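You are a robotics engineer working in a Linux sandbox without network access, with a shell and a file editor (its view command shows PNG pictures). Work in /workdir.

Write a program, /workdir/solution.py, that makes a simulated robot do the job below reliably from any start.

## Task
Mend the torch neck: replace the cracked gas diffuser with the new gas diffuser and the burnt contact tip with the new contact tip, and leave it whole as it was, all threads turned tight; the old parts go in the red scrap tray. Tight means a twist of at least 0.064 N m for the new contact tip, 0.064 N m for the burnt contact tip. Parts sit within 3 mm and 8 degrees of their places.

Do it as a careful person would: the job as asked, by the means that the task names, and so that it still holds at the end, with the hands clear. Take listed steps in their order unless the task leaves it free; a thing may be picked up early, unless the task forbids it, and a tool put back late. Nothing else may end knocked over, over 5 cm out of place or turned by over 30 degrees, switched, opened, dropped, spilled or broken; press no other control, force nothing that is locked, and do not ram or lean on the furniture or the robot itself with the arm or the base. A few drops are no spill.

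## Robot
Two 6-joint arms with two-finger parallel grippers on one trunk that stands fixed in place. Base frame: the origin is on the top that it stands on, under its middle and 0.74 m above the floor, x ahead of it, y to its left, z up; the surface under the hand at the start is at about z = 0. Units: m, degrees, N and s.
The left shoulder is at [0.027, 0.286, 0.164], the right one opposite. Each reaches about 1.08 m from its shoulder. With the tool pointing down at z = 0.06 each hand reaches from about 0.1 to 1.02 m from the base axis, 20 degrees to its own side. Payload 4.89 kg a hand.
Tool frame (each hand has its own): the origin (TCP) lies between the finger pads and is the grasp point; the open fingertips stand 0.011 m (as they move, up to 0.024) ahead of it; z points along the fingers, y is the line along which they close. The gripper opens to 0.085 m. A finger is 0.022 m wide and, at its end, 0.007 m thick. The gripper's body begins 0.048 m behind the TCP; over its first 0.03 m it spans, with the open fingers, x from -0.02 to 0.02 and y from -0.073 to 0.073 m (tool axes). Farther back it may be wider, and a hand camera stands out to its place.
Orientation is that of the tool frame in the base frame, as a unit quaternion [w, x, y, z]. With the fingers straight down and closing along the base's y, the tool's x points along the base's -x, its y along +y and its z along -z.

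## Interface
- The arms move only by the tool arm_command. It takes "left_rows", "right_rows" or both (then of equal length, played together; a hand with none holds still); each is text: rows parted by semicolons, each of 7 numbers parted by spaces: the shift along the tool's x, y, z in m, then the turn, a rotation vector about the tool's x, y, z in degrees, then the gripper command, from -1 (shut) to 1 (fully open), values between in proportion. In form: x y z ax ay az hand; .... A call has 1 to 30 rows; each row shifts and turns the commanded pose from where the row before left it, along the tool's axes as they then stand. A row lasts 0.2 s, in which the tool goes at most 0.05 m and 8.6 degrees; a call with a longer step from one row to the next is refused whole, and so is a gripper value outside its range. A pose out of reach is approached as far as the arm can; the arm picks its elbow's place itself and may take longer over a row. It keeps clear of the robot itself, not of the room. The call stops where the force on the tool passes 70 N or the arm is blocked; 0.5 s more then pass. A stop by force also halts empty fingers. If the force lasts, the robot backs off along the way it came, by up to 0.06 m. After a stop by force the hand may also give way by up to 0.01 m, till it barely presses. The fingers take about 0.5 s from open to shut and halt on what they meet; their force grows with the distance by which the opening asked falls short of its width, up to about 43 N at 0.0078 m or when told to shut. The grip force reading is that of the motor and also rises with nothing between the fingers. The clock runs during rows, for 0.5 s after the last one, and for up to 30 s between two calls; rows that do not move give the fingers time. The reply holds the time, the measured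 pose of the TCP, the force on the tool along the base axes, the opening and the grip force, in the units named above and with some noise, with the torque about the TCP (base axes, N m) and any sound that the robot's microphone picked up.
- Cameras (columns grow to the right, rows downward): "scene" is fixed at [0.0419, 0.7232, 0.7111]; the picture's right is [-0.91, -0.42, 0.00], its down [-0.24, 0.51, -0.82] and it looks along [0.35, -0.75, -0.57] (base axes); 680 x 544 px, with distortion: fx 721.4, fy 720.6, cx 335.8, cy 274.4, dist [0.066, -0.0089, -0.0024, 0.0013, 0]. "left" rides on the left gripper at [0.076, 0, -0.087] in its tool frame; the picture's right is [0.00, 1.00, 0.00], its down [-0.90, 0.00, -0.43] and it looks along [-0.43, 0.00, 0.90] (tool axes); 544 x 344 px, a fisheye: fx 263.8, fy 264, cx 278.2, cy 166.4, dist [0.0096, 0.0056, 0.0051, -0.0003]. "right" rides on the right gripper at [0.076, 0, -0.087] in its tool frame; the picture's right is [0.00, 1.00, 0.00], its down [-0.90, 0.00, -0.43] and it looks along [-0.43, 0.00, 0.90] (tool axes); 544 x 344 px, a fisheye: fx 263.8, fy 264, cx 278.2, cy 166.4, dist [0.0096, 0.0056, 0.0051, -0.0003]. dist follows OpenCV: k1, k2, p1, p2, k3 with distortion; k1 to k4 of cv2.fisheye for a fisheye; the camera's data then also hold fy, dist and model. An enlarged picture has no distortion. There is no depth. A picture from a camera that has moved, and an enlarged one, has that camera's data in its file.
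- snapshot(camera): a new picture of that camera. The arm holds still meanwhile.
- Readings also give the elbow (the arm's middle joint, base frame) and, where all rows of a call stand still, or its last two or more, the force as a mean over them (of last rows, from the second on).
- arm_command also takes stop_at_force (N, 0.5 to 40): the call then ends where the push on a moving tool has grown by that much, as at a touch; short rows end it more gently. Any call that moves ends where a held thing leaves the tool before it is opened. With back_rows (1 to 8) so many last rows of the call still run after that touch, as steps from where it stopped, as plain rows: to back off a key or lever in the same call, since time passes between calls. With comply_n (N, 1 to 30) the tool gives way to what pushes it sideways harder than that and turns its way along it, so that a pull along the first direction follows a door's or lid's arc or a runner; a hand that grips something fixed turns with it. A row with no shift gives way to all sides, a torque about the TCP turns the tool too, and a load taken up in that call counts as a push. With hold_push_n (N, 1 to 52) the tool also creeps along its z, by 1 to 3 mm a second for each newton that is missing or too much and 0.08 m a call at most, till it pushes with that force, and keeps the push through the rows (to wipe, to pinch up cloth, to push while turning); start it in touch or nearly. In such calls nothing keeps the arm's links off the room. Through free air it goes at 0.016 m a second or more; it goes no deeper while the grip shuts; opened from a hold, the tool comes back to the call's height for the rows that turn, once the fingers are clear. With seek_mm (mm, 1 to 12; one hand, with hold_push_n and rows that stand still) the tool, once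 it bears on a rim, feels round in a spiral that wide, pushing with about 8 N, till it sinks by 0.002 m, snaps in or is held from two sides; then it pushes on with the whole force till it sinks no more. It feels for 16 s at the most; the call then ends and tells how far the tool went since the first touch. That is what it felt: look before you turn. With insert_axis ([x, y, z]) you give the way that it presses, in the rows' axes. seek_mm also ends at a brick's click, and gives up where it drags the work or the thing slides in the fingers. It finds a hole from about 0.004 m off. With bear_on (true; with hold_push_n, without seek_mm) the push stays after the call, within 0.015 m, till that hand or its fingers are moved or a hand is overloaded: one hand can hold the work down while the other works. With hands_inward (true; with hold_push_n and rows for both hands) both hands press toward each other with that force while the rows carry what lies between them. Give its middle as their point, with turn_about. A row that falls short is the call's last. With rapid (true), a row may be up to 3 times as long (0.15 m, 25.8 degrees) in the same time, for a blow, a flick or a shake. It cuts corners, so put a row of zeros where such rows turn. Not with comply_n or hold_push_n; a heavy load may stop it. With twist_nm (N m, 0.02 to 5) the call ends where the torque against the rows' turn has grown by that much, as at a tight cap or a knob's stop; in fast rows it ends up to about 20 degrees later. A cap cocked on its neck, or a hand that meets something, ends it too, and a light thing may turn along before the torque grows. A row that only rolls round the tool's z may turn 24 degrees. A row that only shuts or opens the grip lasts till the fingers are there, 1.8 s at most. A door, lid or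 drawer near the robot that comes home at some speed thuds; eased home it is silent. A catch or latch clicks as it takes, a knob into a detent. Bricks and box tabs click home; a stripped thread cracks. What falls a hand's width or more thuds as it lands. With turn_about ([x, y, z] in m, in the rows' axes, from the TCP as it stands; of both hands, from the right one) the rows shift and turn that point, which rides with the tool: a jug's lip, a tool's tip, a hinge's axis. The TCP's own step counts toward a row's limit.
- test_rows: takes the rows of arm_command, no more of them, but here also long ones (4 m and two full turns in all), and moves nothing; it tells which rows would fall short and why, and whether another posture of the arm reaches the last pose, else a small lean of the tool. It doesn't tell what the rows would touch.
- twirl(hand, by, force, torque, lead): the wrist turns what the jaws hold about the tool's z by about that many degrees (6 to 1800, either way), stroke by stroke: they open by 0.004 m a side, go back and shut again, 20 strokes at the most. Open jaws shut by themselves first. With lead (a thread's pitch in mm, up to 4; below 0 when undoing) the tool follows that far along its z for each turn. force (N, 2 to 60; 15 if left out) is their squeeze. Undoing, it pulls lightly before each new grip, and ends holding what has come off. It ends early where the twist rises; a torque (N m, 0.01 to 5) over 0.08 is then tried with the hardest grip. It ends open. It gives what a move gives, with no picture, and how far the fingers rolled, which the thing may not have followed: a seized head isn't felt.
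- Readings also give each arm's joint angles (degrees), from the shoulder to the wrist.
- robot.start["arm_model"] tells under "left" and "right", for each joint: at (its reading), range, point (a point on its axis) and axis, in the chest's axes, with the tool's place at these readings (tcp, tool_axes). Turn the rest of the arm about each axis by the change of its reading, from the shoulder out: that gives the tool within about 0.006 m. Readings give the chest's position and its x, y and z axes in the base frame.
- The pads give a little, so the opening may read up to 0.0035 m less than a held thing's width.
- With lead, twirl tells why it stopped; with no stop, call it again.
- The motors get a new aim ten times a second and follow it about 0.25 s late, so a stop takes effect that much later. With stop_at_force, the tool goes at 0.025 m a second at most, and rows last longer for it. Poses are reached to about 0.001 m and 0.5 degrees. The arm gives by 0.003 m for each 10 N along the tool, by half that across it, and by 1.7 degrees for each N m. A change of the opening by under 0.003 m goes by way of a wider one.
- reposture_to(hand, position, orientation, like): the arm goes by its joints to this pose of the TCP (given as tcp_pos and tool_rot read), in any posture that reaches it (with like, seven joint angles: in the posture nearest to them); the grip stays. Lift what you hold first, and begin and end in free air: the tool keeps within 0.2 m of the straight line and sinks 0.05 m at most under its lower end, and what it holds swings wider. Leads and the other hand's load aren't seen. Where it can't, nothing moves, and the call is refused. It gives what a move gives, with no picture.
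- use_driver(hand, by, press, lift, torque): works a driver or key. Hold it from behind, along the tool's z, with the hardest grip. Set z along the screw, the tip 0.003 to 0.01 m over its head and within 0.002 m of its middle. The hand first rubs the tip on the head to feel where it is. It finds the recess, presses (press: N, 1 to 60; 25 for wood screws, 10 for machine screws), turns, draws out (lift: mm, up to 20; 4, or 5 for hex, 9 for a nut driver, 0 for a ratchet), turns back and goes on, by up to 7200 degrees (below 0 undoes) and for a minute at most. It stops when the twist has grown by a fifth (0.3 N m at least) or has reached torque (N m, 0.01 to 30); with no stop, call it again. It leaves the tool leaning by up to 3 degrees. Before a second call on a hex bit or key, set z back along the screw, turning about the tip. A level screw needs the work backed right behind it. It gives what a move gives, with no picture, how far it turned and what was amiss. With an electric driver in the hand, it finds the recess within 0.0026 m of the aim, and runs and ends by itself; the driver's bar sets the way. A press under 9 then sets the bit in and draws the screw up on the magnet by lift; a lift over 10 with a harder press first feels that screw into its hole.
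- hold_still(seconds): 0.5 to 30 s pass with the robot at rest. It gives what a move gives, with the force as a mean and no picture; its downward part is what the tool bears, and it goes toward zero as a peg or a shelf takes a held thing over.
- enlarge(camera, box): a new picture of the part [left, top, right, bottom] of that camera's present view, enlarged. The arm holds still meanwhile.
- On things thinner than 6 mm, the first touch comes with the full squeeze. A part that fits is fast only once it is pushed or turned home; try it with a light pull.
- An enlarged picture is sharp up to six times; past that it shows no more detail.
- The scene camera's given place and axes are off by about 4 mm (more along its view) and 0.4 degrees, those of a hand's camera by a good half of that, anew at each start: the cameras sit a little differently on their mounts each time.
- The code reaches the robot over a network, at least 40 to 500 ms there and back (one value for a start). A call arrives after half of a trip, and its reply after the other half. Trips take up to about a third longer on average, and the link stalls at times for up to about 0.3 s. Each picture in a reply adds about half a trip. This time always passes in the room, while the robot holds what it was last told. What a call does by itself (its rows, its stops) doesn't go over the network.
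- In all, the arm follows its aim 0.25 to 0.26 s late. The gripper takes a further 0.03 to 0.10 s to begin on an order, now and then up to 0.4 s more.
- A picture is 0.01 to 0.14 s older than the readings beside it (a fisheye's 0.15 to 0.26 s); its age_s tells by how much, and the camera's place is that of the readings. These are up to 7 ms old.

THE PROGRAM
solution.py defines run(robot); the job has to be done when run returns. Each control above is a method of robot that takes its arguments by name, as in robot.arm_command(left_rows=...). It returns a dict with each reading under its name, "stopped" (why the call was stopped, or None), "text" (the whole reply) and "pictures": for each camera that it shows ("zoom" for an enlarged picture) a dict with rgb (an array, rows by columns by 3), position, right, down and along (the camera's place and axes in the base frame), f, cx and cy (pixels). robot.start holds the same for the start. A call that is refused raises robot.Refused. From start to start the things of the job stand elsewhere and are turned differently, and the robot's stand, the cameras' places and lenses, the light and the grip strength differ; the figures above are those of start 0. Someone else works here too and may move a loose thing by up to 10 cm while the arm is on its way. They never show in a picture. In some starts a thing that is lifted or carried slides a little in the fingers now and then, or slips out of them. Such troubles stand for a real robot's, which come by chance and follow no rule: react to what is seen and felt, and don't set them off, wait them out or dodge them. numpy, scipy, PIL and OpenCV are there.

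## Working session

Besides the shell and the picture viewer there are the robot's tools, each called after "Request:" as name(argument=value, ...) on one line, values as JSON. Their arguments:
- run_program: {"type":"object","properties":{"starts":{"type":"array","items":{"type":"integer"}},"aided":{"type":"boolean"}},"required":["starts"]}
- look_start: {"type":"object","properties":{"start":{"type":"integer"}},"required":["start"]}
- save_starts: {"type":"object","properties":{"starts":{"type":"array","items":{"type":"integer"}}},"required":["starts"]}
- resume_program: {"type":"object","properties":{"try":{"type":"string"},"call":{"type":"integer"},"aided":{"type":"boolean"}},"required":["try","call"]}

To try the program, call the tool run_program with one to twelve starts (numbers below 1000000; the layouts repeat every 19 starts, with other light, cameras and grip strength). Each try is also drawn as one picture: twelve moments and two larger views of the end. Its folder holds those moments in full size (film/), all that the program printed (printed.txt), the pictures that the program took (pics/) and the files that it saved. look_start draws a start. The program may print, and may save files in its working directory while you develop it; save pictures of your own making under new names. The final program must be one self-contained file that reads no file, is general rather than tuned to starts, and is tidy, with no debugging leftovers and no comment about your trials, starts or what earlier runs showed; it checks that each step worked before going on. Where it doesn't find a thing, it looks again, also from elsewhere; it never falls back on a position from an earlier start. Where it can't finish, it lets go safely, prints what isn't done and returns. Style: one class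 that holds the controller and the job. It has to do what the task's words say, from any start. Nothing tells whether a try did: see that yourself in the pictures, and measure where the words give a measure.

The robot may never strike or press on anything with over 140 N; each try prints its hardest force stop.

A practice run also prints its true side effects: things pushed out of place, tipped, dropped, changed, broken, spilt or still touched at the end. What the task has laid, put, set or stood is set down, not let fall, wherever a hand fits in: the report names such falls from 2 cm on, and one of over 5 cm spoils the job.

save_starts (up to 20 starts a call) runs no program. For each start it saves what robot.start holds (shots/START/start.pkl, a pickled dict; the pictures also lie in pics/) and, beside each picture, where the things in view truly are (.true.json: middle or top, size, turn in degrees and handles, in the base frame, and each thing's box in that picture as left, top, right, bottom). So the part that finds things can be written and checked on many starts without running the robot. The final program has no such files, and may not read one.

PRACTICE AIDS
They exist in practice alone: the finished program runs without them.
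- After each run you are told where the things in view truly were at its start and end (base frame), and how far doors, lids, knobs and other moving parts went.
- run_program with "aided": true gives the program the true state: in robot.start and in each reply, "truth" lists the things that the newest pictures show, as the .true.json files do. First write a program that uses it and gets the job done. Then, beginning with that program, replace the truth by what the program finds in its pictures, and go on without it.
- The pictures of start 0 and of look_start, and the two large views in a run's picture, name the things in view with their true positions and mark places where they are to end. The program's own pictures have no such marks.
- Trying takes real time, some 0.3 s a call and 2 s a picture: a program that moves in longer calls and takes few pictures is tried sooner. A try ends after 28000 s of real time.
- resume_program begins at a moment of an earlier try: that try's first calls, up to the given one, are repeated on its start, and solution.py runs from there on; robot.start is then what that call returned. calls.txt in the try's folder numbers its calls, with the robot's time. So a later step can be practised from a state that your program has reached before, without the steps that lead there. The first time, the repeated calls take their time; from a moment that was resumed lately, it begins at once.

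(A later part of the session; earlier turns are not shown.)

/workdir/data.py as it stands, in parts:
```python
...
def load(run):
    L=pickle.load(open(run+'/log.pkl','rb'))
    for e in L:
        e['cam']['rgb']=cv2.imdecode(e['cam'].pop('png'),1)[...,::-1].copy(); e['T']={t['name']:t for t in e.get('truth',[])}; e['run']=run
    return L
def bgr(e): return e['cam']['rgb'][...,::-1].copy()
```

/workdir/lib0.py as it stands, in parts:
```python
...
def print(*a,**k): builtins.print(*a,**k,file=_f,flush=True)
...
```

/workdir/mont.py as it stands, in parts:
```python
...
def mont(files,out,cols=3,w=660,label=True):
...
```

View /workdir/pics/a.png

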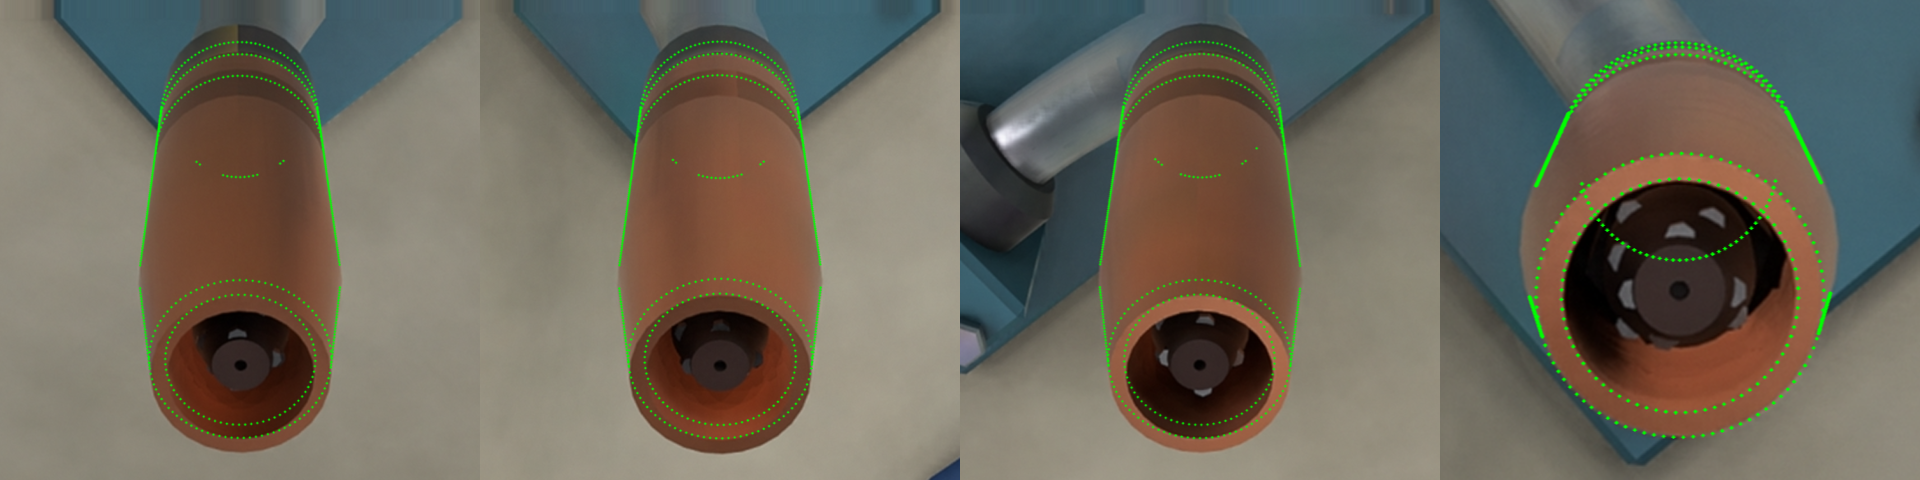

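```bash
cd /workdir; ls; cat lib0.py; cat vis.py
```

```text
data.py
dev.py
e1.py
e2.py
e3.py
e4.py
e5.py
e6.py
e7.py
e8.py
e9.py
lib0.py
mont.py
pics
runs
shots
solution.py
start0
t1.py
tr.py
vis.py
import numpy as np, time, pickle
from scipy.spatial.transform import Rotation as Rot
np.set_printoptions(precision=4,suppress=True,linewidth=200)
import builtins
_f=open('out.txt','w')
def print(*a,**k): builtins.print(*a,**k,file=_f,flush=True)
def down(yaw):
    "tool down; yaw=0: camera toward the robot"
    return Rot.from_euler('z',yaw,degrees=True).as_matrix()@np.diag([-1.,1,-1])
def f1(v,n=1): return '['+' '.join('%.*f'%(n,x) for x in v)+']'
class B:
    def __init__(s,robot):
        s.r=robot; s.st=robot.start; s.g={h:s.st[h+'_gripper_width']/0.0425-1 for h in('left','right')}
        s.g={h:(-1 if s.st[h+'_finger_force']>8 else min(1,max(-1,v))) for h,v in s.g.items()}
        s.n=0; s.cmd={h:s.pose(h) for h in s.g}; s.quiet=False
    def call(s,name,**k):
        o=getattr(s.r,name)(**k); s.n+=1
        if 'left_tcp_pos' in o: s.st=o
        return o
    def pose(s,h):
        q=s.st[h+'_tool_rot']; return np.array(s.st[h+'_tcp_pos']),Rot.from_quat([*q[1:],q[0]]).as_matrix()
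    def sync(s,h): s.cmd[h]=s.pose(h)
    def rows(s,h,p1,R1,g,step=0.045,turn=8.):
        p,R=s.cmd[h]; p1=np.array(p1,float); R1=R if R1 is None else R1
        rv=Rot.from_matrix(R.T@R1).as_rotvec()
        n=int(max(1,np.ceil(np.linalg.norm(p1-p)/step),np.ceil(np.degrees(np.linalg.norm(rv))/turn)))
        out=[]
        for i in range(n):
            Ri=R@Rot.from_rotvec(rv*i/n).as_matrix()
            out.append([*(Ri.T@(p1-p)/n),*np.degrees(rv/n),g])
        s.cmd[h]=(p1,R1)
        return out
    def txt(s,rows): return ';'.join(' '.join('%.6f'%v for v in r) for r in rows)
    def move(s,h,p,R=None,g=None,step=0.045,turn=8.,wait=0,**k):
        if g is not None: s.g[h]=g
        rows=s.rows(h,p,R,s.g[h],step,turn)+[[0]*6+[s.g[h]]]*wait
        for i in range(0,len(rows),30):
            o=s.call('arm_command',**{h+'_rows':s.txt(rows[i:i+30])},**k)
            if o['stopped']: break
        s.show(h,'move',o)
        if o['stopped']: s.sync(h)
        return o
    def grip(s,h,g):
        s.g[h]=g
        o=s.call('arm_command',**{h+'_rows':s.txt([[0]*6+[g]])}); s.show(h,'grip',o); return o
    def still(s,h,t=0.5):
        o=s.call('hold_still',seconds=t); s.show(h,'still',o); return o
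    def show(s,h,tag,o):
        if s.quiet: return
        P,R=s.pose(h); p,Rc=s.cmd[h]
        print(s.n,tag,h[0],o.get('time_s'),f1(P*1000),'err',f1((P-p)*1000),f1(Rot.from_matrix(R@Rc.T).as_rotvec(degrees=True)),'yaw %.0f'%np.degrees(np.arctan2(-R[1,0],-R[0,0])),'F',f1(o[h+'_force']),'T',f1(o[h+'_wrist_torque'],2),'w',o[h+'_gripper_width'],o[h+'_finger_force'],(o['stopped'] or '')[:70])
        extra=[l for l in o['text'].split('\n') if not l.startswith(('stopped in','time_s','left_','right_','chest')) and 'joints allow' not in l]
        if extra: print('     ',extra)
    def truth(s,o=None,show=()):
        o=o or s.st
        T={t['name']:t for t in o.get('truth',[])}
        for n,t in T.items():
            if any(k in n for k in show): print('      T',n,t.get('centre'),'yaw',t.get('yaw'),'tilt',t.get('tilt'),t.get('foot_top_z'))
        return T
    def proj(s,c,P):
        d=np.array(P)-c['position']; x,y,z=d@c['right'],d@c['down'],d@c['along']
        if c.get('model')=='fisheye':
            r=np.hypot(x,y); th=np.arctan2(r,z); k=c['dist']; td=th*(1+k[0]*th**2+k[1]*th**4+k[2]*th**6+k[3]*th**8)
            return c['cx']+c['f']*td*x/r,c['cy']+c['fy']*td*y/r
        return c['cx']+c['f']*x/z,c['cy']+c['f']*y/z
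    def cam(s,h):
        if h=='scene':
            if not hasattr(s,'sc'): s.sc=s.r.start.get('pictures',{}).get('scene') or s.call('snapshot',camera='scene')['pictures']['scene']
            return s.sc
        c=dict(f=263.8,fy=264,cx=278.2,cy=166.4,dist=[0,0,0,0],model='fisheye')
        p,R=s.pose(h); c['position']=p+R@[0.076,0,-0.087]; c['right']=R@[0,1,0]; c['down']=R@[-.903,0,-.43]; c['along']=R@[-.43,0,.903]
        return c
    def zoom(s,h,P,half=45,c=None):
        u,v=s.proj(c or s.cam(h),P); a=0.8 if h=='scene' else 1
        if h!='scene': u=np.clip(u,half+1,543-half); v=np.clip(v,half+1,343-half)
        o=s.call('enlarge',camera=h,box=[int(u-half),int(v-half*a),int(u+half),int(v+half*a)])
        return o
    def settle(s,h,p,R,tol=0.0004,n=6):
        p=np.array(p,float); q=s.quiet; s.quiet=True
        for i in range(n):
            P,Rm=s.pose(h); e=p-P; a=Rot.from_matrix(R@Rm.T).as_rotvec()
            if np.linalg.norm(e[:2])<tol and abs(e[2])<2*tol and np.linalg.norm(a)<0.008: break
            s.move(h,s.cmd[h][0]+0.7*e,Rot.from_rotvec(a*(np.linalg.norm(a)>0.008)).as_matrix()@s.cmd[h][1])
        s.quiet=q; print('   settled',i,f1((s.pose(h)[0]-p)*1000))
    def go(s,h,p,R,g=None,**k):
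        s.move(h,p,R,g,**k); s.settle(h,p,R)
    def twirl(s,h,**k):
        o=s.call('twirl',hand=h,**k); s.show(h,'twirl',o); s.sync(h); return o
from collections import namedtuple
from types import SimpleNamespace

import cv2
import numpy as np
from scipy.spatial.transform import Rotation

MM = 0.001
UP = np.array([0.0, 0.0, 1.0])

# A turned part in its own frame (z along its axis from its foot, mm): the outer and inner profile
# as (z, radius), the circles that show as edges, and its hexagon as (z low, z high, across flats).
Shape = namedtuple("Shape", "outer bore rings hexagon")
NOZZLE = Shape(((0, 12.5), (57, 12.5), (77, 10.2)), ((0, 10.3), (57, 10.3), (77, 8.4)),
               ((0, 12.5), (0, 10.3), (6, 12.5), (16, 12.5), (77, 10.2), (77, 8.4)), None)
DIFFUSER = Shape(((0, 8.8), (0.6, 9.3), (21.4, 9.3), (22, 8.8)), ((0, 6.7), (22, 6.7)),
                 ((0.6, 9.3), (0, 6.7), (21.4, 9.3), (22, 6.7)), None)
TIP = Shape(((0, 4), (6, 4), (6, 5.8), (27, 5.8), (37, 3)), ((0, 0), (37, 0)),
            ((0, 4), (18, 5.8), (37, 3)), (6, 18, 13))


def unit(v):
    v = np.asarray(v, float)
    return v / np.maximum(np.linalg.norm(v, axis=-1, keepdims=True), 1e-12)


def turn(vector):
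    """The rotation matrix of a rotation vector in degrees."""
    return cv2.Rodrigues(np.radians(np.asarray(vector, float)))[0]


def turn_of(matrix):
    """The rotation vector, in degrees, of a rotation matrix."""
    return Rotation.from_matrix(matrix).as_rotvec(degrees=True)


def length_of(shape):
    return shape.outer[-1][0] * MM


def make_view(picture, mount):
    """A picture with its camera; mount is the camera's true shift (m) and turn (degrees)."""
    axes = np.column_stack([picture[k] for k in ("right", "down", "along")])
    view = SimpleNamespace(
        given=(np.array(picture["position"], float), Rotation.from_matrix(axes).as_matrix()),
        rgb=np.asarray(picture["rgb"], np.float32),
        focal=np.array([picture["f"], picture.get("fy", picture["f"])], float),
        middle=np.array([picture["cx"], picture["cy"]], float),
        fisheye=np.asarray(picture["dist"], float) if picture.get("model") == "fisheye" else None)
    view.smooth = cv2.GaussianBlur(view.rgb, (0, 0), 1.0)
    remount(view, mount)
    return view


def remount(view, mount):
    position, axes = view.given
    view.eye, view.axes = position + axes @ mount[:3], axes @ turn(mount[3:])


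def project(view, points):
    """Pixel coordinates of points in the base frame."""
    local = (np.asarray(points, float) - view.eye) @ view.axes
    if view.fisheye is None:
        return local[..., :2] / np.maximum(local[..., 2:], 1e-6) * view.focal + view.middle
    angle = np.arctan2(np.linalg.norm(local[..., :2], axis=-1), local[..., 2])
    bent = angle * np.polyval([*view.fisheye[::-1], 1.0], angle ** 2)
    return unit(local[..., :2]) * bent[..., None] * view.focal + view.middle


def back_project(view, pixels, point, normal=UP):
    """Where the rays of pixels meet the plane through point with that normal."""
    flat = (np.asarray(pixels, float) - view.middle) / view.focal
    if view.fisheye is not None:
        angle = bent = np.linalg.norm(flat, axis=-1, keepdims=True)
        for _ in range(5):
            angle = bent / np.polyval([*view.fisheye[::-1], 1.0], angle ** 2)
        flat = unit(flat) * np.tan(np.minimum(angle, 1.5))
    rays = np.concatenate([flat, np.ones_like(flat[..., :1])], -1) @ view.axes.T
    return view.eye + rays * ((np.asarray(point) - view.eye) @ normal / (rays @ normal))[..., None]


def sample(image, pixels):
    """Colours at pixel coordinates (rows by columns by 2)."""
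    return cv2.remap(image, np.asarray(pixels, np.float32), None, cv2.INTER_LINEAR,
                     borderMode=cv2.BORDER_REPLICATE)


def in_picture(view, pixels, margin=2):
    size = np.array(view.rgb.shape[1::-1])
    return np.all((pixels >= margin) & (pixels < size - 1 - margin), axis=-1)


def inside(shape, points):
    """Which points (the part's frame, mm) lie within its material."""
    z, radius = points[..., 2], np.linalg.norm(points[..., :2], axis=-1)
    outer = np.interp(z, *np.transpose(shape.outer))
    if shape.hexagon:
        low, high, flats = shape.hexagon
        bearing = np.arctan2(points[..., 1], points[..., 0]) % (np.pi / 3) - np.pi / 6
        outer = np.where((z > low + 0.1) & (z < high - 0.1), flats / 2 / np.cos(bearing), outer)
    bore = np.interp(z, *np.transpose(shape.bore))
    return ((z > shape.outer[0][0] + 0.1) & (z < shape.outer[-1][0] - 0.1) & (radius < outer - 0.1)
            & ((radius > bore + 0.1) | (bore == 0)))


def outline(shape, eye, step=1.0):
    """Points and tangents (the part's frame, m) of the edges that show from eye."""
    eye = eye / MM
    points, tangents = [], []

    def line(a, b):
        count = max(1, int(np.linalg.norm(b - a) / step))
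        points.append(a + (np.arange(count)[:, None] + 0.5) / count * (b - a))
        tangents.append(np.tile(unit(b - a), (count, 1)))

    def rim(z, radius, angle):
        return np.stack([radius * np.cos(angle), radius * np.sin(angle), z + 0 * angle], -1)

    for z, radius in shape.rings:
        angles = np.linspace(0, 2 * np.pi, max(8, int(2 * np.pi * radius / step)), endpoint=False)
        points.append(rim(z, radius, angles))
        tangents.append(rim(0, 1, angles + np.pi / 2))
    for (z0, r0), (z1, r1) in zip(shape.outer, shape.outer[1:]):
        if z1 - z0 > 2:
            cosine = (r0 + (r1 - r0) / (z1 - z0) * (eye[2] - z0)) / max(np.hypot(*eye[:2]), 1e-6)
            for side in (-1, 1) if abs(cosine) < 1 else ():
                angle = np.arctan2(eye[1], eye[0]) + side * np.arccos(cosine)
                line(rim(z0, r0, angle), rim(z1, r1, angle))
    if shape.hexagon:
        low, high, flats = shape.hexagon
        lower, upper = (rim(z, flats / np.sqrt(3), np.arange(7) * np.pi / 3) for z in (low, high))
        for k in range(6):
            line(lower[k], lower[k + 1])
            line(upper[k], upper[k + 1])
            line(lower[k], upper[k])
    points, tangents = np.concatenate(points), np.concatenate(tangents)
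    sight = points[:, None] + unit(eye - points)[:, None] * np.geomspace(0.3, 80, 26)[:, None]
    seen = ~inside(shape, sight).any(1)
    return points[seen] * MM, tangents[seen]


def drawn_edges(view, shape, foot, axes, step=1.0, hidden=None):
    """A part's visible edge points: in its own frame, in pixels, and their normals in the picture."""
    points, tangents = outline(shape, (view.eye - foot) @ axes, step)
    world = points @ axes.T + foot
    if hidden is not None:
        keep = ~hidden(world, view.eye)
        points, tangents, world = points[keep], tangents[keep], world[keep]
    pixels = project(view, world)
    along = unit(project(view, world + 1e-4 * tangents @ axes.T) - pixels)
    return points, pixels, along[:, ::-1] * [1, -1]


def nearest_edges(view, pixels, normals, reach):
    """For each point, the offset along its normal to the likeliest edge, and that edge's weight."""
    half = int(reach) + 3
    steps = np.arange(-half, half + 1.0)
    track = pixels[:, None] + normals[:, None] * steps[:, None]
    sideways = 1.5 * normals[:, None, ::-1] * [1, -1]
    left, centre, right = (sample(view.smooth, track + k * sideways) for k in (-1, 0, 1))
    colours = (left + centre + right) / 3
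    slope = np.linalg.norm(np.gradient(colours, axis=1), axis=2)
    across = np.linalg.norm(left - right, axis=2) / 3
    peaks = np.zeros_like(slope)
    peaks[:, 1:-1] = slope[:, 1:-1] * ((slope[:, 1:-1] >= slope[:, :-2]) & (slope[:, 1:-1] > slope[:, 2:]))
    peaks *= slope > 1.5 * across
    strength = np.maximum(peaks - 0.8, 0)
    strength /= strength + 3.0
    best = np.clip(np.argmax(strength * np.exp(-(steps / reach) ** 2), 1), 1, len(steps) - 2)
    rows = np.arange(len(best))
    a, b, c = (slope[rows, best + k] for k in (-1, 0, 1))
    offsets = steps[best] + np.clip(0.5 * (c - a) / np.maximum(2 * b - a - c, 1e-6), -0.5, 0.5)
    return offsets, strength[rows, best] * in_picture(view, pixels)


def fit(views, shape, foot, axes, freedom, frame=np.eye(3), mount=None, hidden=None, reach=1.5):
    """Pull a part's model onto the edges in some views.

    freedom: how far it may shift (mm) and turn (degrees) along the axes of frame. With mount, the
    camera's place on the hand is estimated too. reach: how far off (mm) the first guess may be.
    """
    spread = np.array([*freedom, *([3, 3, 3, 0.3, 0.3, 0.3] if mount is not None else [])], float)
    half = UP * length_of(shape) / 2
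    centre = foot + axes @ half

    def place(x):
        x = x * spread
        if mount is not None:
            for view in views:
                remount(view, mount + x[6:] * [MM, MM, MM, 1, 1, 1])
        turned = turn(frame @ x[3:6]) @ axes
        return centre + frame @ x[:3] * MM - turned @ half, turned

    def misfit(x):
        origin, turned = place(x)
        return np.concatenate([((project(v, p @ turned.T + origin) - e) * n).sum(1) / s
                               for v, p, e, n, s in matches])

    x = np.zeros(len(spread))
    for window in (*np.geomspace(reach, 0.3, 7), 0.3, 0.3):
        origin, turned = place(x)
        matches, weights = [], []
        for view in views:
            scale = view.focal[0] * MM / ((origin + turned @ half - view.eye) @ view.axes[:, 2])
            points, pixels, normals = drawn_edges(view, shape, origin, turned, 0.7, hidden)
            if len(points) < 5:
                return SimpleNamespace(foot=foot, axes=axes, centre=centre, support=0.0, each=[0.0], mount=mount)
            span = max(window * scale, 2.0)
            offsets, weight = nearest_edges(view, pixels, normals, span)
            matches.append((view, points, pixels + normals * offsets[:, None], normals, span / 2))
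            weights.append(weight)
        for _ in range(2):
            error = misfit(x)
            jacobian = np.column_stack([(misfit(x + 1e-3 * d) - error) / 1e-3 for d in np.eye(len(x))])
            weighted = jacobian.T * np.concatenate(weights) / (1 + error ** 2) ** 2
            x = x - np.linalg.solve(weighted @ jacobian + np.eye(len(x)), weighted @ error + x)
    close = np.concatenate(weights) * np.exp(-misfit(x) ** 2 / 2)
    each = [part.mean() for part in np.split(close, np.cumsum([len(w) for w in weights])[:-1])]
    origin, turned = place(x)
    return SimpleNamespace(
        foot=origin, axes=turned, centre=origin + turned @ half, support=float(np.mean(each)), each=each,
        mount=None if mount is None else mount + x[6:] * spread[6:] * [MM, MM, MM, 1, 1, 1])


def edge_maps(view, shrink):
    """For eight directions, how well each pixel of the shrunken picture lies on such an edge."""
    small = cv2.resize(view.rgb, None, fx=shrink, fy=shrink, interpolation=cv2.INTER_AREA)
    small = cv2.GaussianBlur(small, (0, 0), 0.8)
    dy, dx = np.gradient(small, axis=(0, 1))
    slopes = [np.linalg.norm(dx * np.cos(a) + dy * np.sin(a), axis=2) for a in np.arange(8) * np.pi / 8]
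    maps = []
    for k in range(8):
        strength = np.maximum(slopes[k] - 1.3 * slopes[(k + 4) % 8] - 1.0, 0)
        maps.append(cv2.GaussianBlur((strength / (strength + 6.0)).astype(np.float32), (0, 0), 0.7))
    return maps


def hunt(view, shape, guesses, reach, normal=UP, hidden=None, keep=4):
    """Slide guessed poses (foot, axes) over a picture, within a plane, by up to reach (m).

    Returns the poses that cover most edges, best first.
    """
    half = UP * length_of(shape) / 2
    depth = (guesses[0][0] + guesses[0][1] @ half - view.eye) @ view.axes[:, 2]
    shrink = min(1.0, depth / view.focal[0] / (0.45 * MM))
    span = int(reach * view.focal[0] * shrink / depth) + 1
    pad = 2 * span + 150
    maps = [np.pad(m, pad) for m in edge_maps(view, shrink)]
    limit = np.array(maps[0].shape[::-1]) - span - 1
    found = []
    for foot, axes in guesses:
        _, pixels, normals = drawn_edges(view, shape, foot, axes, 1.5, hidden)
        if len(pixels) < 5:
            continue
        cells = np.clip(np.rint((pixels + 0.5) * shrink - 0.5).astype(int) + pad, span, limit)
        bins = np.rint(np.arctan2(normals[:, 1], normals[:, 0]) / (np.pi / 8)).astype(int) % 8
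        score = sum(maps[k][v - span:v + span + 1, u - span:u + span + 1] for (u, v), k in zip(cells, bins))
        _, best, _, where = cv2.minMaxLoc(score / len(cells))
        centre = foot + axes @ half
        moved = back_project(view, project(view, centre) + (np.array(where) - span) / shrink, centre, normal)
        found.append((best, foot + moved - centre, axes))
    return [pose for _, *pose in sorted(found, key=lambda item: -item[0])[:keep]]
```

```bash
cd /workdir; cat e6.py; cat data.py dev.py t1.py tr.py mont.py; ls runs
```

```text
import cv2
def G(w): return w/0.0425-1
def look_pose(cam,at,yaw):
    a=np.array(at,float)-cam; a/=np.linalg.norm(a); y=down(yaw)[:,1]; y=y-a*(y@a); y/=np.linalg.norm(y); d=np.cross(a,y)
    C=np.array([[0,-.9034,-.4289],[1,0,0],[0,-.4289,.9034]])
    R=np.column_stack([y,d,a])@C.T; R=Rot.from_matrix(R).as_matrix()
    return np.array(cam)-R@[0.0764,0,-0.0878],R
def run(robot):
    b=B(robot); h='right'; D=down(0); log=[]; b.quiet=True
    T={}
    def upd():
        for t in b.st.get('truth',[]):
            if 'centre' in t or t['name'] not in T: T[t['name']]=t
    def rec(tag,o):
        b.st['truth']=o['truth']; upd()
        c=dict(list(o['pictures'].values())[0]); c['png']=cv2.imencode('.png',c.pop('rgb')[...,::-1])[1]
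        log.append(dict(tag=tag,cam=c,truth=o['truth'],pose=b.pose(h),w=b.st['right_gripper_width'],j=b.st['right_joint angles']))
    def snap(tag): rec(tag,b.call('snapshot',camera=h))
    def zoom(tag,P,half=45): rec(tag,b.zoom(h,P,half))
    def C(n): upd(); t=T[n]; return np.array(t.get('centre',t.get('top')),float)
    def held(n,tag):
        p,R=b.pose(h); c=C(n); print('%6.1f'%b.st['time_s'],n,tag,'inhand',f1(R.T@(c-p)*1000,0),'at',f1(c*1000,0),'tilt',T[n]['tilt'],'w',b.st['right_gripper_width'],b.st['right_finger_force'],b.st.get('heard',''))
        if np.linalg.norm(c-p)>0.04: raise RuntimeError('lost '+n)
    def carry(n,P,R=D):
        p=b.pose(h)[0]; z=0.26 if n=='gas nozzle' else 0.25
        for tag,q in(('up',[p[0],p[1],z]),('over',[P[0],P[1],z]),('down',P)):
            b.move(h,q,R if tag!='up' else None,step=0.025); held(n,tag)
    def fetch(n,dz,R,g):
        p=b.pose(h)[0]; b.move(h,[p[0],p[1],0.25],None)
        c0=C(n); b.move(h,[*c0[:2],0.25],R,g); snap('above '+n); c=C(n); zoom('above '+n,c)
        b.move(h,[*c[:2],c[2]+dz+0.05],R); c=C(n); b.go(h,[*c[:2],c[2]+dz+0.04],R); zoom('near '+n,c)
        c=C(n); b.go(h,[*c[:2],c[2]+dz],R,step=0.01); b.grip(h,-1); print('moved',n,f1((c-c0)*1000,0)); held(n,'grip')
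    def put(n,P):
        carry(n,np.array(P)+[0,0,0.015]); b.move(h,np.array(P)-[0,0,0.015],D,step=0.002,stop_at_force=4); held(n,'set'); b.grip(h,G(b.st['right_gripper_width']+0.015))
        p=b.pose(h)[0]; b.move(h,[p[0],p[1],0.25],None); print('    left',n,C(n),T[n]['tilt'])
    def tw(**k):
        for i in range(5):
            o=b.twirl(h,**k); print(b.st['time_s'],o['stopped'],o['fingers rolled'],o['strokes'],b.pose(h)[0],b.st['right_gripper_width'],o.get('heard',''))
            if o['stopped']: break
        b.g[h]=-1 if o['right_finger_force']>8 else G(o['right_gripper_width'])
    upd(); T0=dict(T)
    try:
        b.move('left',[0.42,0.50,0.42],D)
        for cam,at,yaw in (([0.22,-0.15,0.52],[0.27,-0.12,0],0),([0.22,0.15,0.52],[0.25,0.15,0],0),([0.25,0.0,0.52],[0.25,0.1,0],90)):
            o=b.move(h,*look_pose(cam,at,yaw),g=1,wait=2); print([l for l in o['text'].split('\n') if 'reach' in l],end=''); snap('survey')
        x,y,_=C('gas nozzle'); top=np.array([x,y,0.19])
        for yaw,tilt in((140,0),(50,0),(-40,0),(50,20)):
            R=down(yaw)@Rot.from_euler('y',tilt,degrees=True).as_matrix()
            b.move(h,top-R[:,2]*0.05,R,G(0.05),wait=2); zoom('calib',top,60)
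        b.go(h,[x,y,0.24],D); b.go(h,[x,y,0.166],D,step=0.02); b.grip(h,-1); held('gas nozzle','grip')
        b.move(h,[x,y,0.19],D,step=0.003); held('gas nozzle','popped'); b.move(h,[x,y,0.26],D,step=0.015); zoom('held gas nozzle',[x,y,0.26],110)
        tr=C('red scrap tray'); others=[C(n)[:2] for n in('new gas diffuser','new contact tip','red scrap tray')]+[[x,y],[x,y-0.08],[x,y+0.2]]
        spots=[np.array([sx,sy]) for sx in np.arange(0.15,0.31,0.02) for sy in np.arange(-0.2,0.2,0.02)]
        sp=max(spots,key=lambda s:min(np.linalg.norm(s-o) for o in others))
        put('gas nozzle',[*sp,0.055])
        b.go(h,[x,y,0.23],down(90),G(0.03)); zoom('old tip',[x,y,0.17],60)
        b.go(h,[x,y,0.183],down(90),step=0.01)
        tw(by=-1800,lead=-1.25,force=25); held('burnt contact tip','off')
        p=b.pose(h)[0]; b.move(h,[x,y,0.22],None); zoom('held burnt',[x,y,0.2],60); b.move(h,[x,y,0.22],down(90)); 
        put('burnt contact tip',C('red scrap tray')*[1,1,0]+[0.015,0,0.035])
        b.go(h,[x,y,0.2],D,G(0.035)); zoom('old diffuser',[x,y,0.15]); b.go(h,[x,y,0.163],D,step=0.01); b.grip(h,-1); held('cracked gas diffuser','grip')
        b.move(h,[x,y,0.2],D,step=0.005); zoom('held cracked',[x,y,0.18],60)
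        put('cracked gas diffuser',C('red scrap tray')*[1,1,0]+[-0.015,0,0.032])
        b.move(h,[x,y,0.25],D); b.go(h,[x,y,0.19],D); zoom('stem',[x,y,0.145])
        n='new gas diffuser'; c=C(n); yaw=np.degrees(np.arctan2(y-c[1],x-c[0])); yaw=(yaw+130)%360-130; yaw=np.clip(yaw,-80,170)
        fetch(n,0.017,down(yaw),G(0.035)); carry(n,[x,y,0.195]); p=b.pose(h)[0]; off=C(n)-p; b.go(h,[x-off[0],y-off[1],0.173-off[2]],D); zoom('held '+n,C(n),60)
        b.move(h,[x-off[0],y-off[1],0.14-off[2]],D,step=0.002,stop_at_force=5); held(n,'on'); b.grip(h,G(0.03)); b.move(h,[x,y,0.21],D,step=0.02); zoom('seated diffuser',[x,y,0.15])
        n='new contact tip'; c=C(n); yaw=np.degrees(np.arctan2(y-c[1],x-c[0])); yaw=(yaw+130)%360-130; yaw=np.clip(yaw,-60,140); yaw+=(T[n]['yaw']-yaw+30)%60-30
        fetch(n,0.014,down(yaw),G(0.03)); carry(n,[x,y,0.2]); p=b.pose(h)[0]; off=C(n)-p; b.go(h,[x-off[0],y-off[1],0.182-off[2]],D); zoom('held '+n,C(n),60)
        b.move(h,[x-off[0],y-off[1],0.165-off[2]],D,step=0.001,stop_at_force=4); held(n,'on')
        tw(by=1800,lead=1.25,force=25,torque=0.12); held(n,'screwed')
        b.grip(h,G(0.03)); b.move(h,[x,y,0.23],None); zoom('seated tip',[x,y,0.17],60)
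        n='gas nozzle'; fetch(n,0.016,D,G(0.045)); carry(n,[x,y,0.255]); p=b.pose(h)[0]; off=C(n)-p; b.go(h,[x-off[0],y-off[1],0.235-off[2]],D); zoom('held '+n,C(n),110)
        o=b.move(h,[x-off[0],y-off[1],0.14-off[2]],D,step=0.004,stop_at_force=25); held(n,'on'); print(o['right_force'])
        b.grip(h,G(0.045)); b.move(h,[x,y,0.26],D); zoom('done',top,60)
    except Exception as e:
        print('EXC',repr(e))
        try:
            b.call('hold_still',seconds=3); p=b.pose(h)[0]; b.move(h,[p[0],p[1],0.3],None,1); b.move(h,*look_pose([0.25,0.0,0.52],[0.25,0.1,0],90)); snap('lost')
        except Exception as e: print('EXC',repr(e))
    pickle.dump(log,open('log.pkl','wb'))
import pickle,cv2,numpy as np,glob
def load(run):
    L=pickle.load(open(run+'/log.pkl','rb'))
    for e in L:
        e['cam']['rgb']=cv2.imdecode(e['cam'].pop('png'),1)[...,::-1].copy(); e['T']={t['name']:t for t in e.get('truth',[])}; e['run']=run
    return L
def bgr(e): return e['cam']['rgb'][...,::-1].copy()
from vis import *
from data import *
from mont import mont
np.set_printoptions(precision=2,suppress=True,linewidth=200)
Z6=np.zeros(6)
def overlay(view,shape,f,crop=True,hidden=None):
    im=view.rgb[...,::-1].astype(np.uint8).copy()
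    _,px,n=drawn_edges(view,shape,f.foot,f.axes,0.7,hidden)
    s=2; im=cv2.resize(im,None,fx=s,fy=s,interpolation=cv2.INTER_CUBIC); q=(px+0.5)*s-0.5
    for u,v in q: cv2.circle(im,(int(u*16),int(v*16)),20,(0,255,0),-1,cv2.LINE_AA,4)
    if crop and len(q):
        c=(q.max(0)+q.min(0))/2; h=int((q.max(0)-q.min(0)).max()*0.6)+4
        im=cv2.getRectSubPix(im,(2*h,2*h),(float(c[0]),float(c[1])))
    return im
from dev import *
import time
ims=[]
for r in (100,101,102,104,106,107):
    L=load(f'runs/011_start{r}'); c=[e for e in L if e['tag']=='calib']
    V=[make_view(e['cam'],Z6) for e in c]; x,y,_=c[0]['T']['gas nozzle']['centre']; foot=np.array([x,y,0.113])
    t=time.time()
    f=fit(V,NOZZLE,foot,np.eye(3),[5,5,5,0.01,0.01,0.01],mount=Z6,reach=5)
    print(r,(f.foot-foot)*1000,f.mount*[1000,1000,1000,1,1,1],np.array(f.each),time.time()-t)
    if r==101: ims+=[overlay(v,NOZZLE,f) for v in V]
mont(ims,'pics/a.png',4,480)
import json,pickle,sys
def truth(i):
    d={}
    for c in ('scene','left','right'):
        for t in json.load(open(f'shots/{i}/pics/000_{c}.true.json'))['things']:
            d.setdefault(t['name'],t)
    return d
if __name__=='__main__':
  for i in range(19):
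    s=pickle.load(open(f'shots/{i}/start.pkl','rb'))
    print(i,'scene',s['pictures']['scene']['position'],'L',s['left_tcp_pos'],'R',s['right_tcp_pos'],s['chest position'])
    for n,t in truth(i).items():
        print('    ',n,t.get('centre',t.get('top')),t['size'],t['yaw'],t.get('foot_top_z',''))
import sys,cv2,numpy as np
def mont(files,out,cols=3,w=660,label=True):
    ims=[]
    for f in files:
        im=cv2.imread(f) if isinstance(f,str) else f
        h=int(im.shape[0]*w/im.shape[1]); im=cv2.resize(im,(w,h),interpolation=cv2.INTER_CUBIC if w>im.shape[1] else cv2.INTER_AREA)
        if label and isinstance(f,str): cv2.putText(im,f.split('/')[-1][:-4],(4,14),0,0.45,(0,255,255),1)
        ims.append(im)
    H=max(i.shape[0] for i in ims)
    ims=[np.pad(i,((0,H-i.shape[0]),(0,0),(0,0))) for i in ims]
    while len(ims)%cols: ims.append(np.zeros_like(ims[0]))
    cv2.imwrite(out,np.vstack([np.hstack(ims[i:i+cols]) for i in range(0,len(ims),cols)]))
if __name__=='__main__':
    mont(sys.argv[4:],sys.argv[1],int(sys.argv[2]),int(sys.argv[3]))
002_start0
003_start0
004_start0
005_start0
006_start0
007_start0
009_start100
009_start101
009_start102
009_start104
009_start106
009_start107
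010_start100
010_start101
010_start102
010_start104
010_start106
010_start107
011_start100
011_start101
011_start102
011_start104
011_start106
011_start107
012_start0
013_start0
014_start101
```

```bash
cd /workdir; cat > t2.py <<'E'
from dev import *
L=load('runs/011_start101')
print([e['tag'] for e in L])
ims=[bgr(e) for e in L if e['tag']!='survey' and e['cam']['rgb'].shape[0]==e['cam']['rgb'].shape[1]]
mont(ims,'pics/a.png',6,320)
E
python3 t2.py; python3 tr.py | head -24
```

```text
['survey', 'survey', 'survey', 'calib', 'calib', 'calib', 'calib', 'held gas nozzle', 'old tip', 'held burnt', 'old diffuser', 'held cracked', 'stem', 'above new gas diffuser', 'above new gas diffuser', 'near new gas diffuser', 'held new gas diffuser', 'seated diffuser', 'above new contact tip', 'above new contact tip', 'near new contact tip', 'held new contact tip', 'seated tip', 'above gas nozzle', 'above gas nozzle', 'near gas nozzle', 'held gas nozzle', 'done']
0 scene [0.0419 0.7232 0.7111] L [0.4352, 0.1896, 0.4387] R [0.4437, -0.1681, 0.4543] [-0.0001, 0.0, 0.1639]
     new gas diffuser [0.372, 0.123, 0.011] [0.019, 0.019, 0.022] 70.0 [0.0, 0.022]
     new contact tip [0.192, -0.014, 0.019] [0.015, 0.013, 0.037] -63.0 [0.0, 0.037]
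     gas nozzle [0.275, 0.05, 0.152] [0.025, 0.025, 0.077] -90.0 [0.113, 0.19]
     burnt contact tip [0.275, 0.05, 0.169] [0.015, 0.013, 0.037] -90.0 [0.151, 0.188]
     red scrap tray [0.175, -0.141, 0.004] [0.11, 0.08] -63.0 
     leaflet [0.576, 0.067, 0.133] [0.42, 0.193, 0.265] -107.0 [0.0, 0.265]
1 scene [0.0482 0.689  0.677 ] L [0.3819, 0.0705, 0.4369] R [0.4379, -0.3509, 0.4246] [0.0001, 0.0, 0.164]
     new gas diffuser [0.347, 0.031, 0.011] [0.019, 0.019, 0.022] 159.0 [0.0, 0.022]
     new contact tip [0.104, 0.135, 0.019] [0.015, 0.013, 0.037] -149.0 [0.0, 0.037]
     gas nozzle [0.275, -0.05, 0.152] [0.025, 0.025, 0.077] -90.0 [0.113, 0.19]
     burnt contact tip [0.275, -0.05, 0.169] [0.015, 0.013, 0.037] -90.0 [0.151, 0.188]
     red scrap tray [0.368, -0.273, 0.004] [0.11, 0.08] -79.0 
     leaflet [0.51, 0.03, 0.133] [0.42, 0.193, 0.265] -95.0 [0.0, 0.265]
2 scene [-0.1075 -0.0108  0.8351] L [0.5169, 0.2181, 0.3641] R [0.4572, -0.1284, 0.3884] [-0.0002, 0.0002, 0.1642]
     new gas diffuser [0.208, 0.117, 0.011] [0.019, 0.019, 0.022] 135.0 [0.0, 0.022]
     new contact tip [0.094, 0.065, 0.019] [0.015, 0.013, 0.037] 76.0 [0.0, 0.037]
     gas nozzle [0.225, 0.05, 0.152] [0.025, 0.025, 0.077] -90.0 [0.113, 0.19]
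     burnt contact tip [0.225, 0.05, 0.169] [0.015, 0.013, 0.037] -90.0 [0.151, 0.188]
     red scrap tray [0.095, -0.163, 0.004] [0.11, 0.08] -119.0 
     leaflet [0.476, -0.009, 0.133] [0.42, 0.193, 0.265] -92.0 [0.0, 0.265]
3 scene [-0.1104  0.0305  1.0659] L [0.4722, 0.0499, 0.4219] R [0.4951, -0.462, 0.363] [-0.0001, 0.0, 0.164]
     new gas diffuser [0.15, -0.001, 0.011] [0.019, 0.019, 0.022] 121.0 [0.0, 0.022]
     new contact tip [0.222, 0.025, 0.019] [0.015, 0.013, 0.037] -84.0 [0.0, 0.037]Exception ignored on flushing sys.stdout:
BrokenPipeError: [Errno 32] Broken pipe
```

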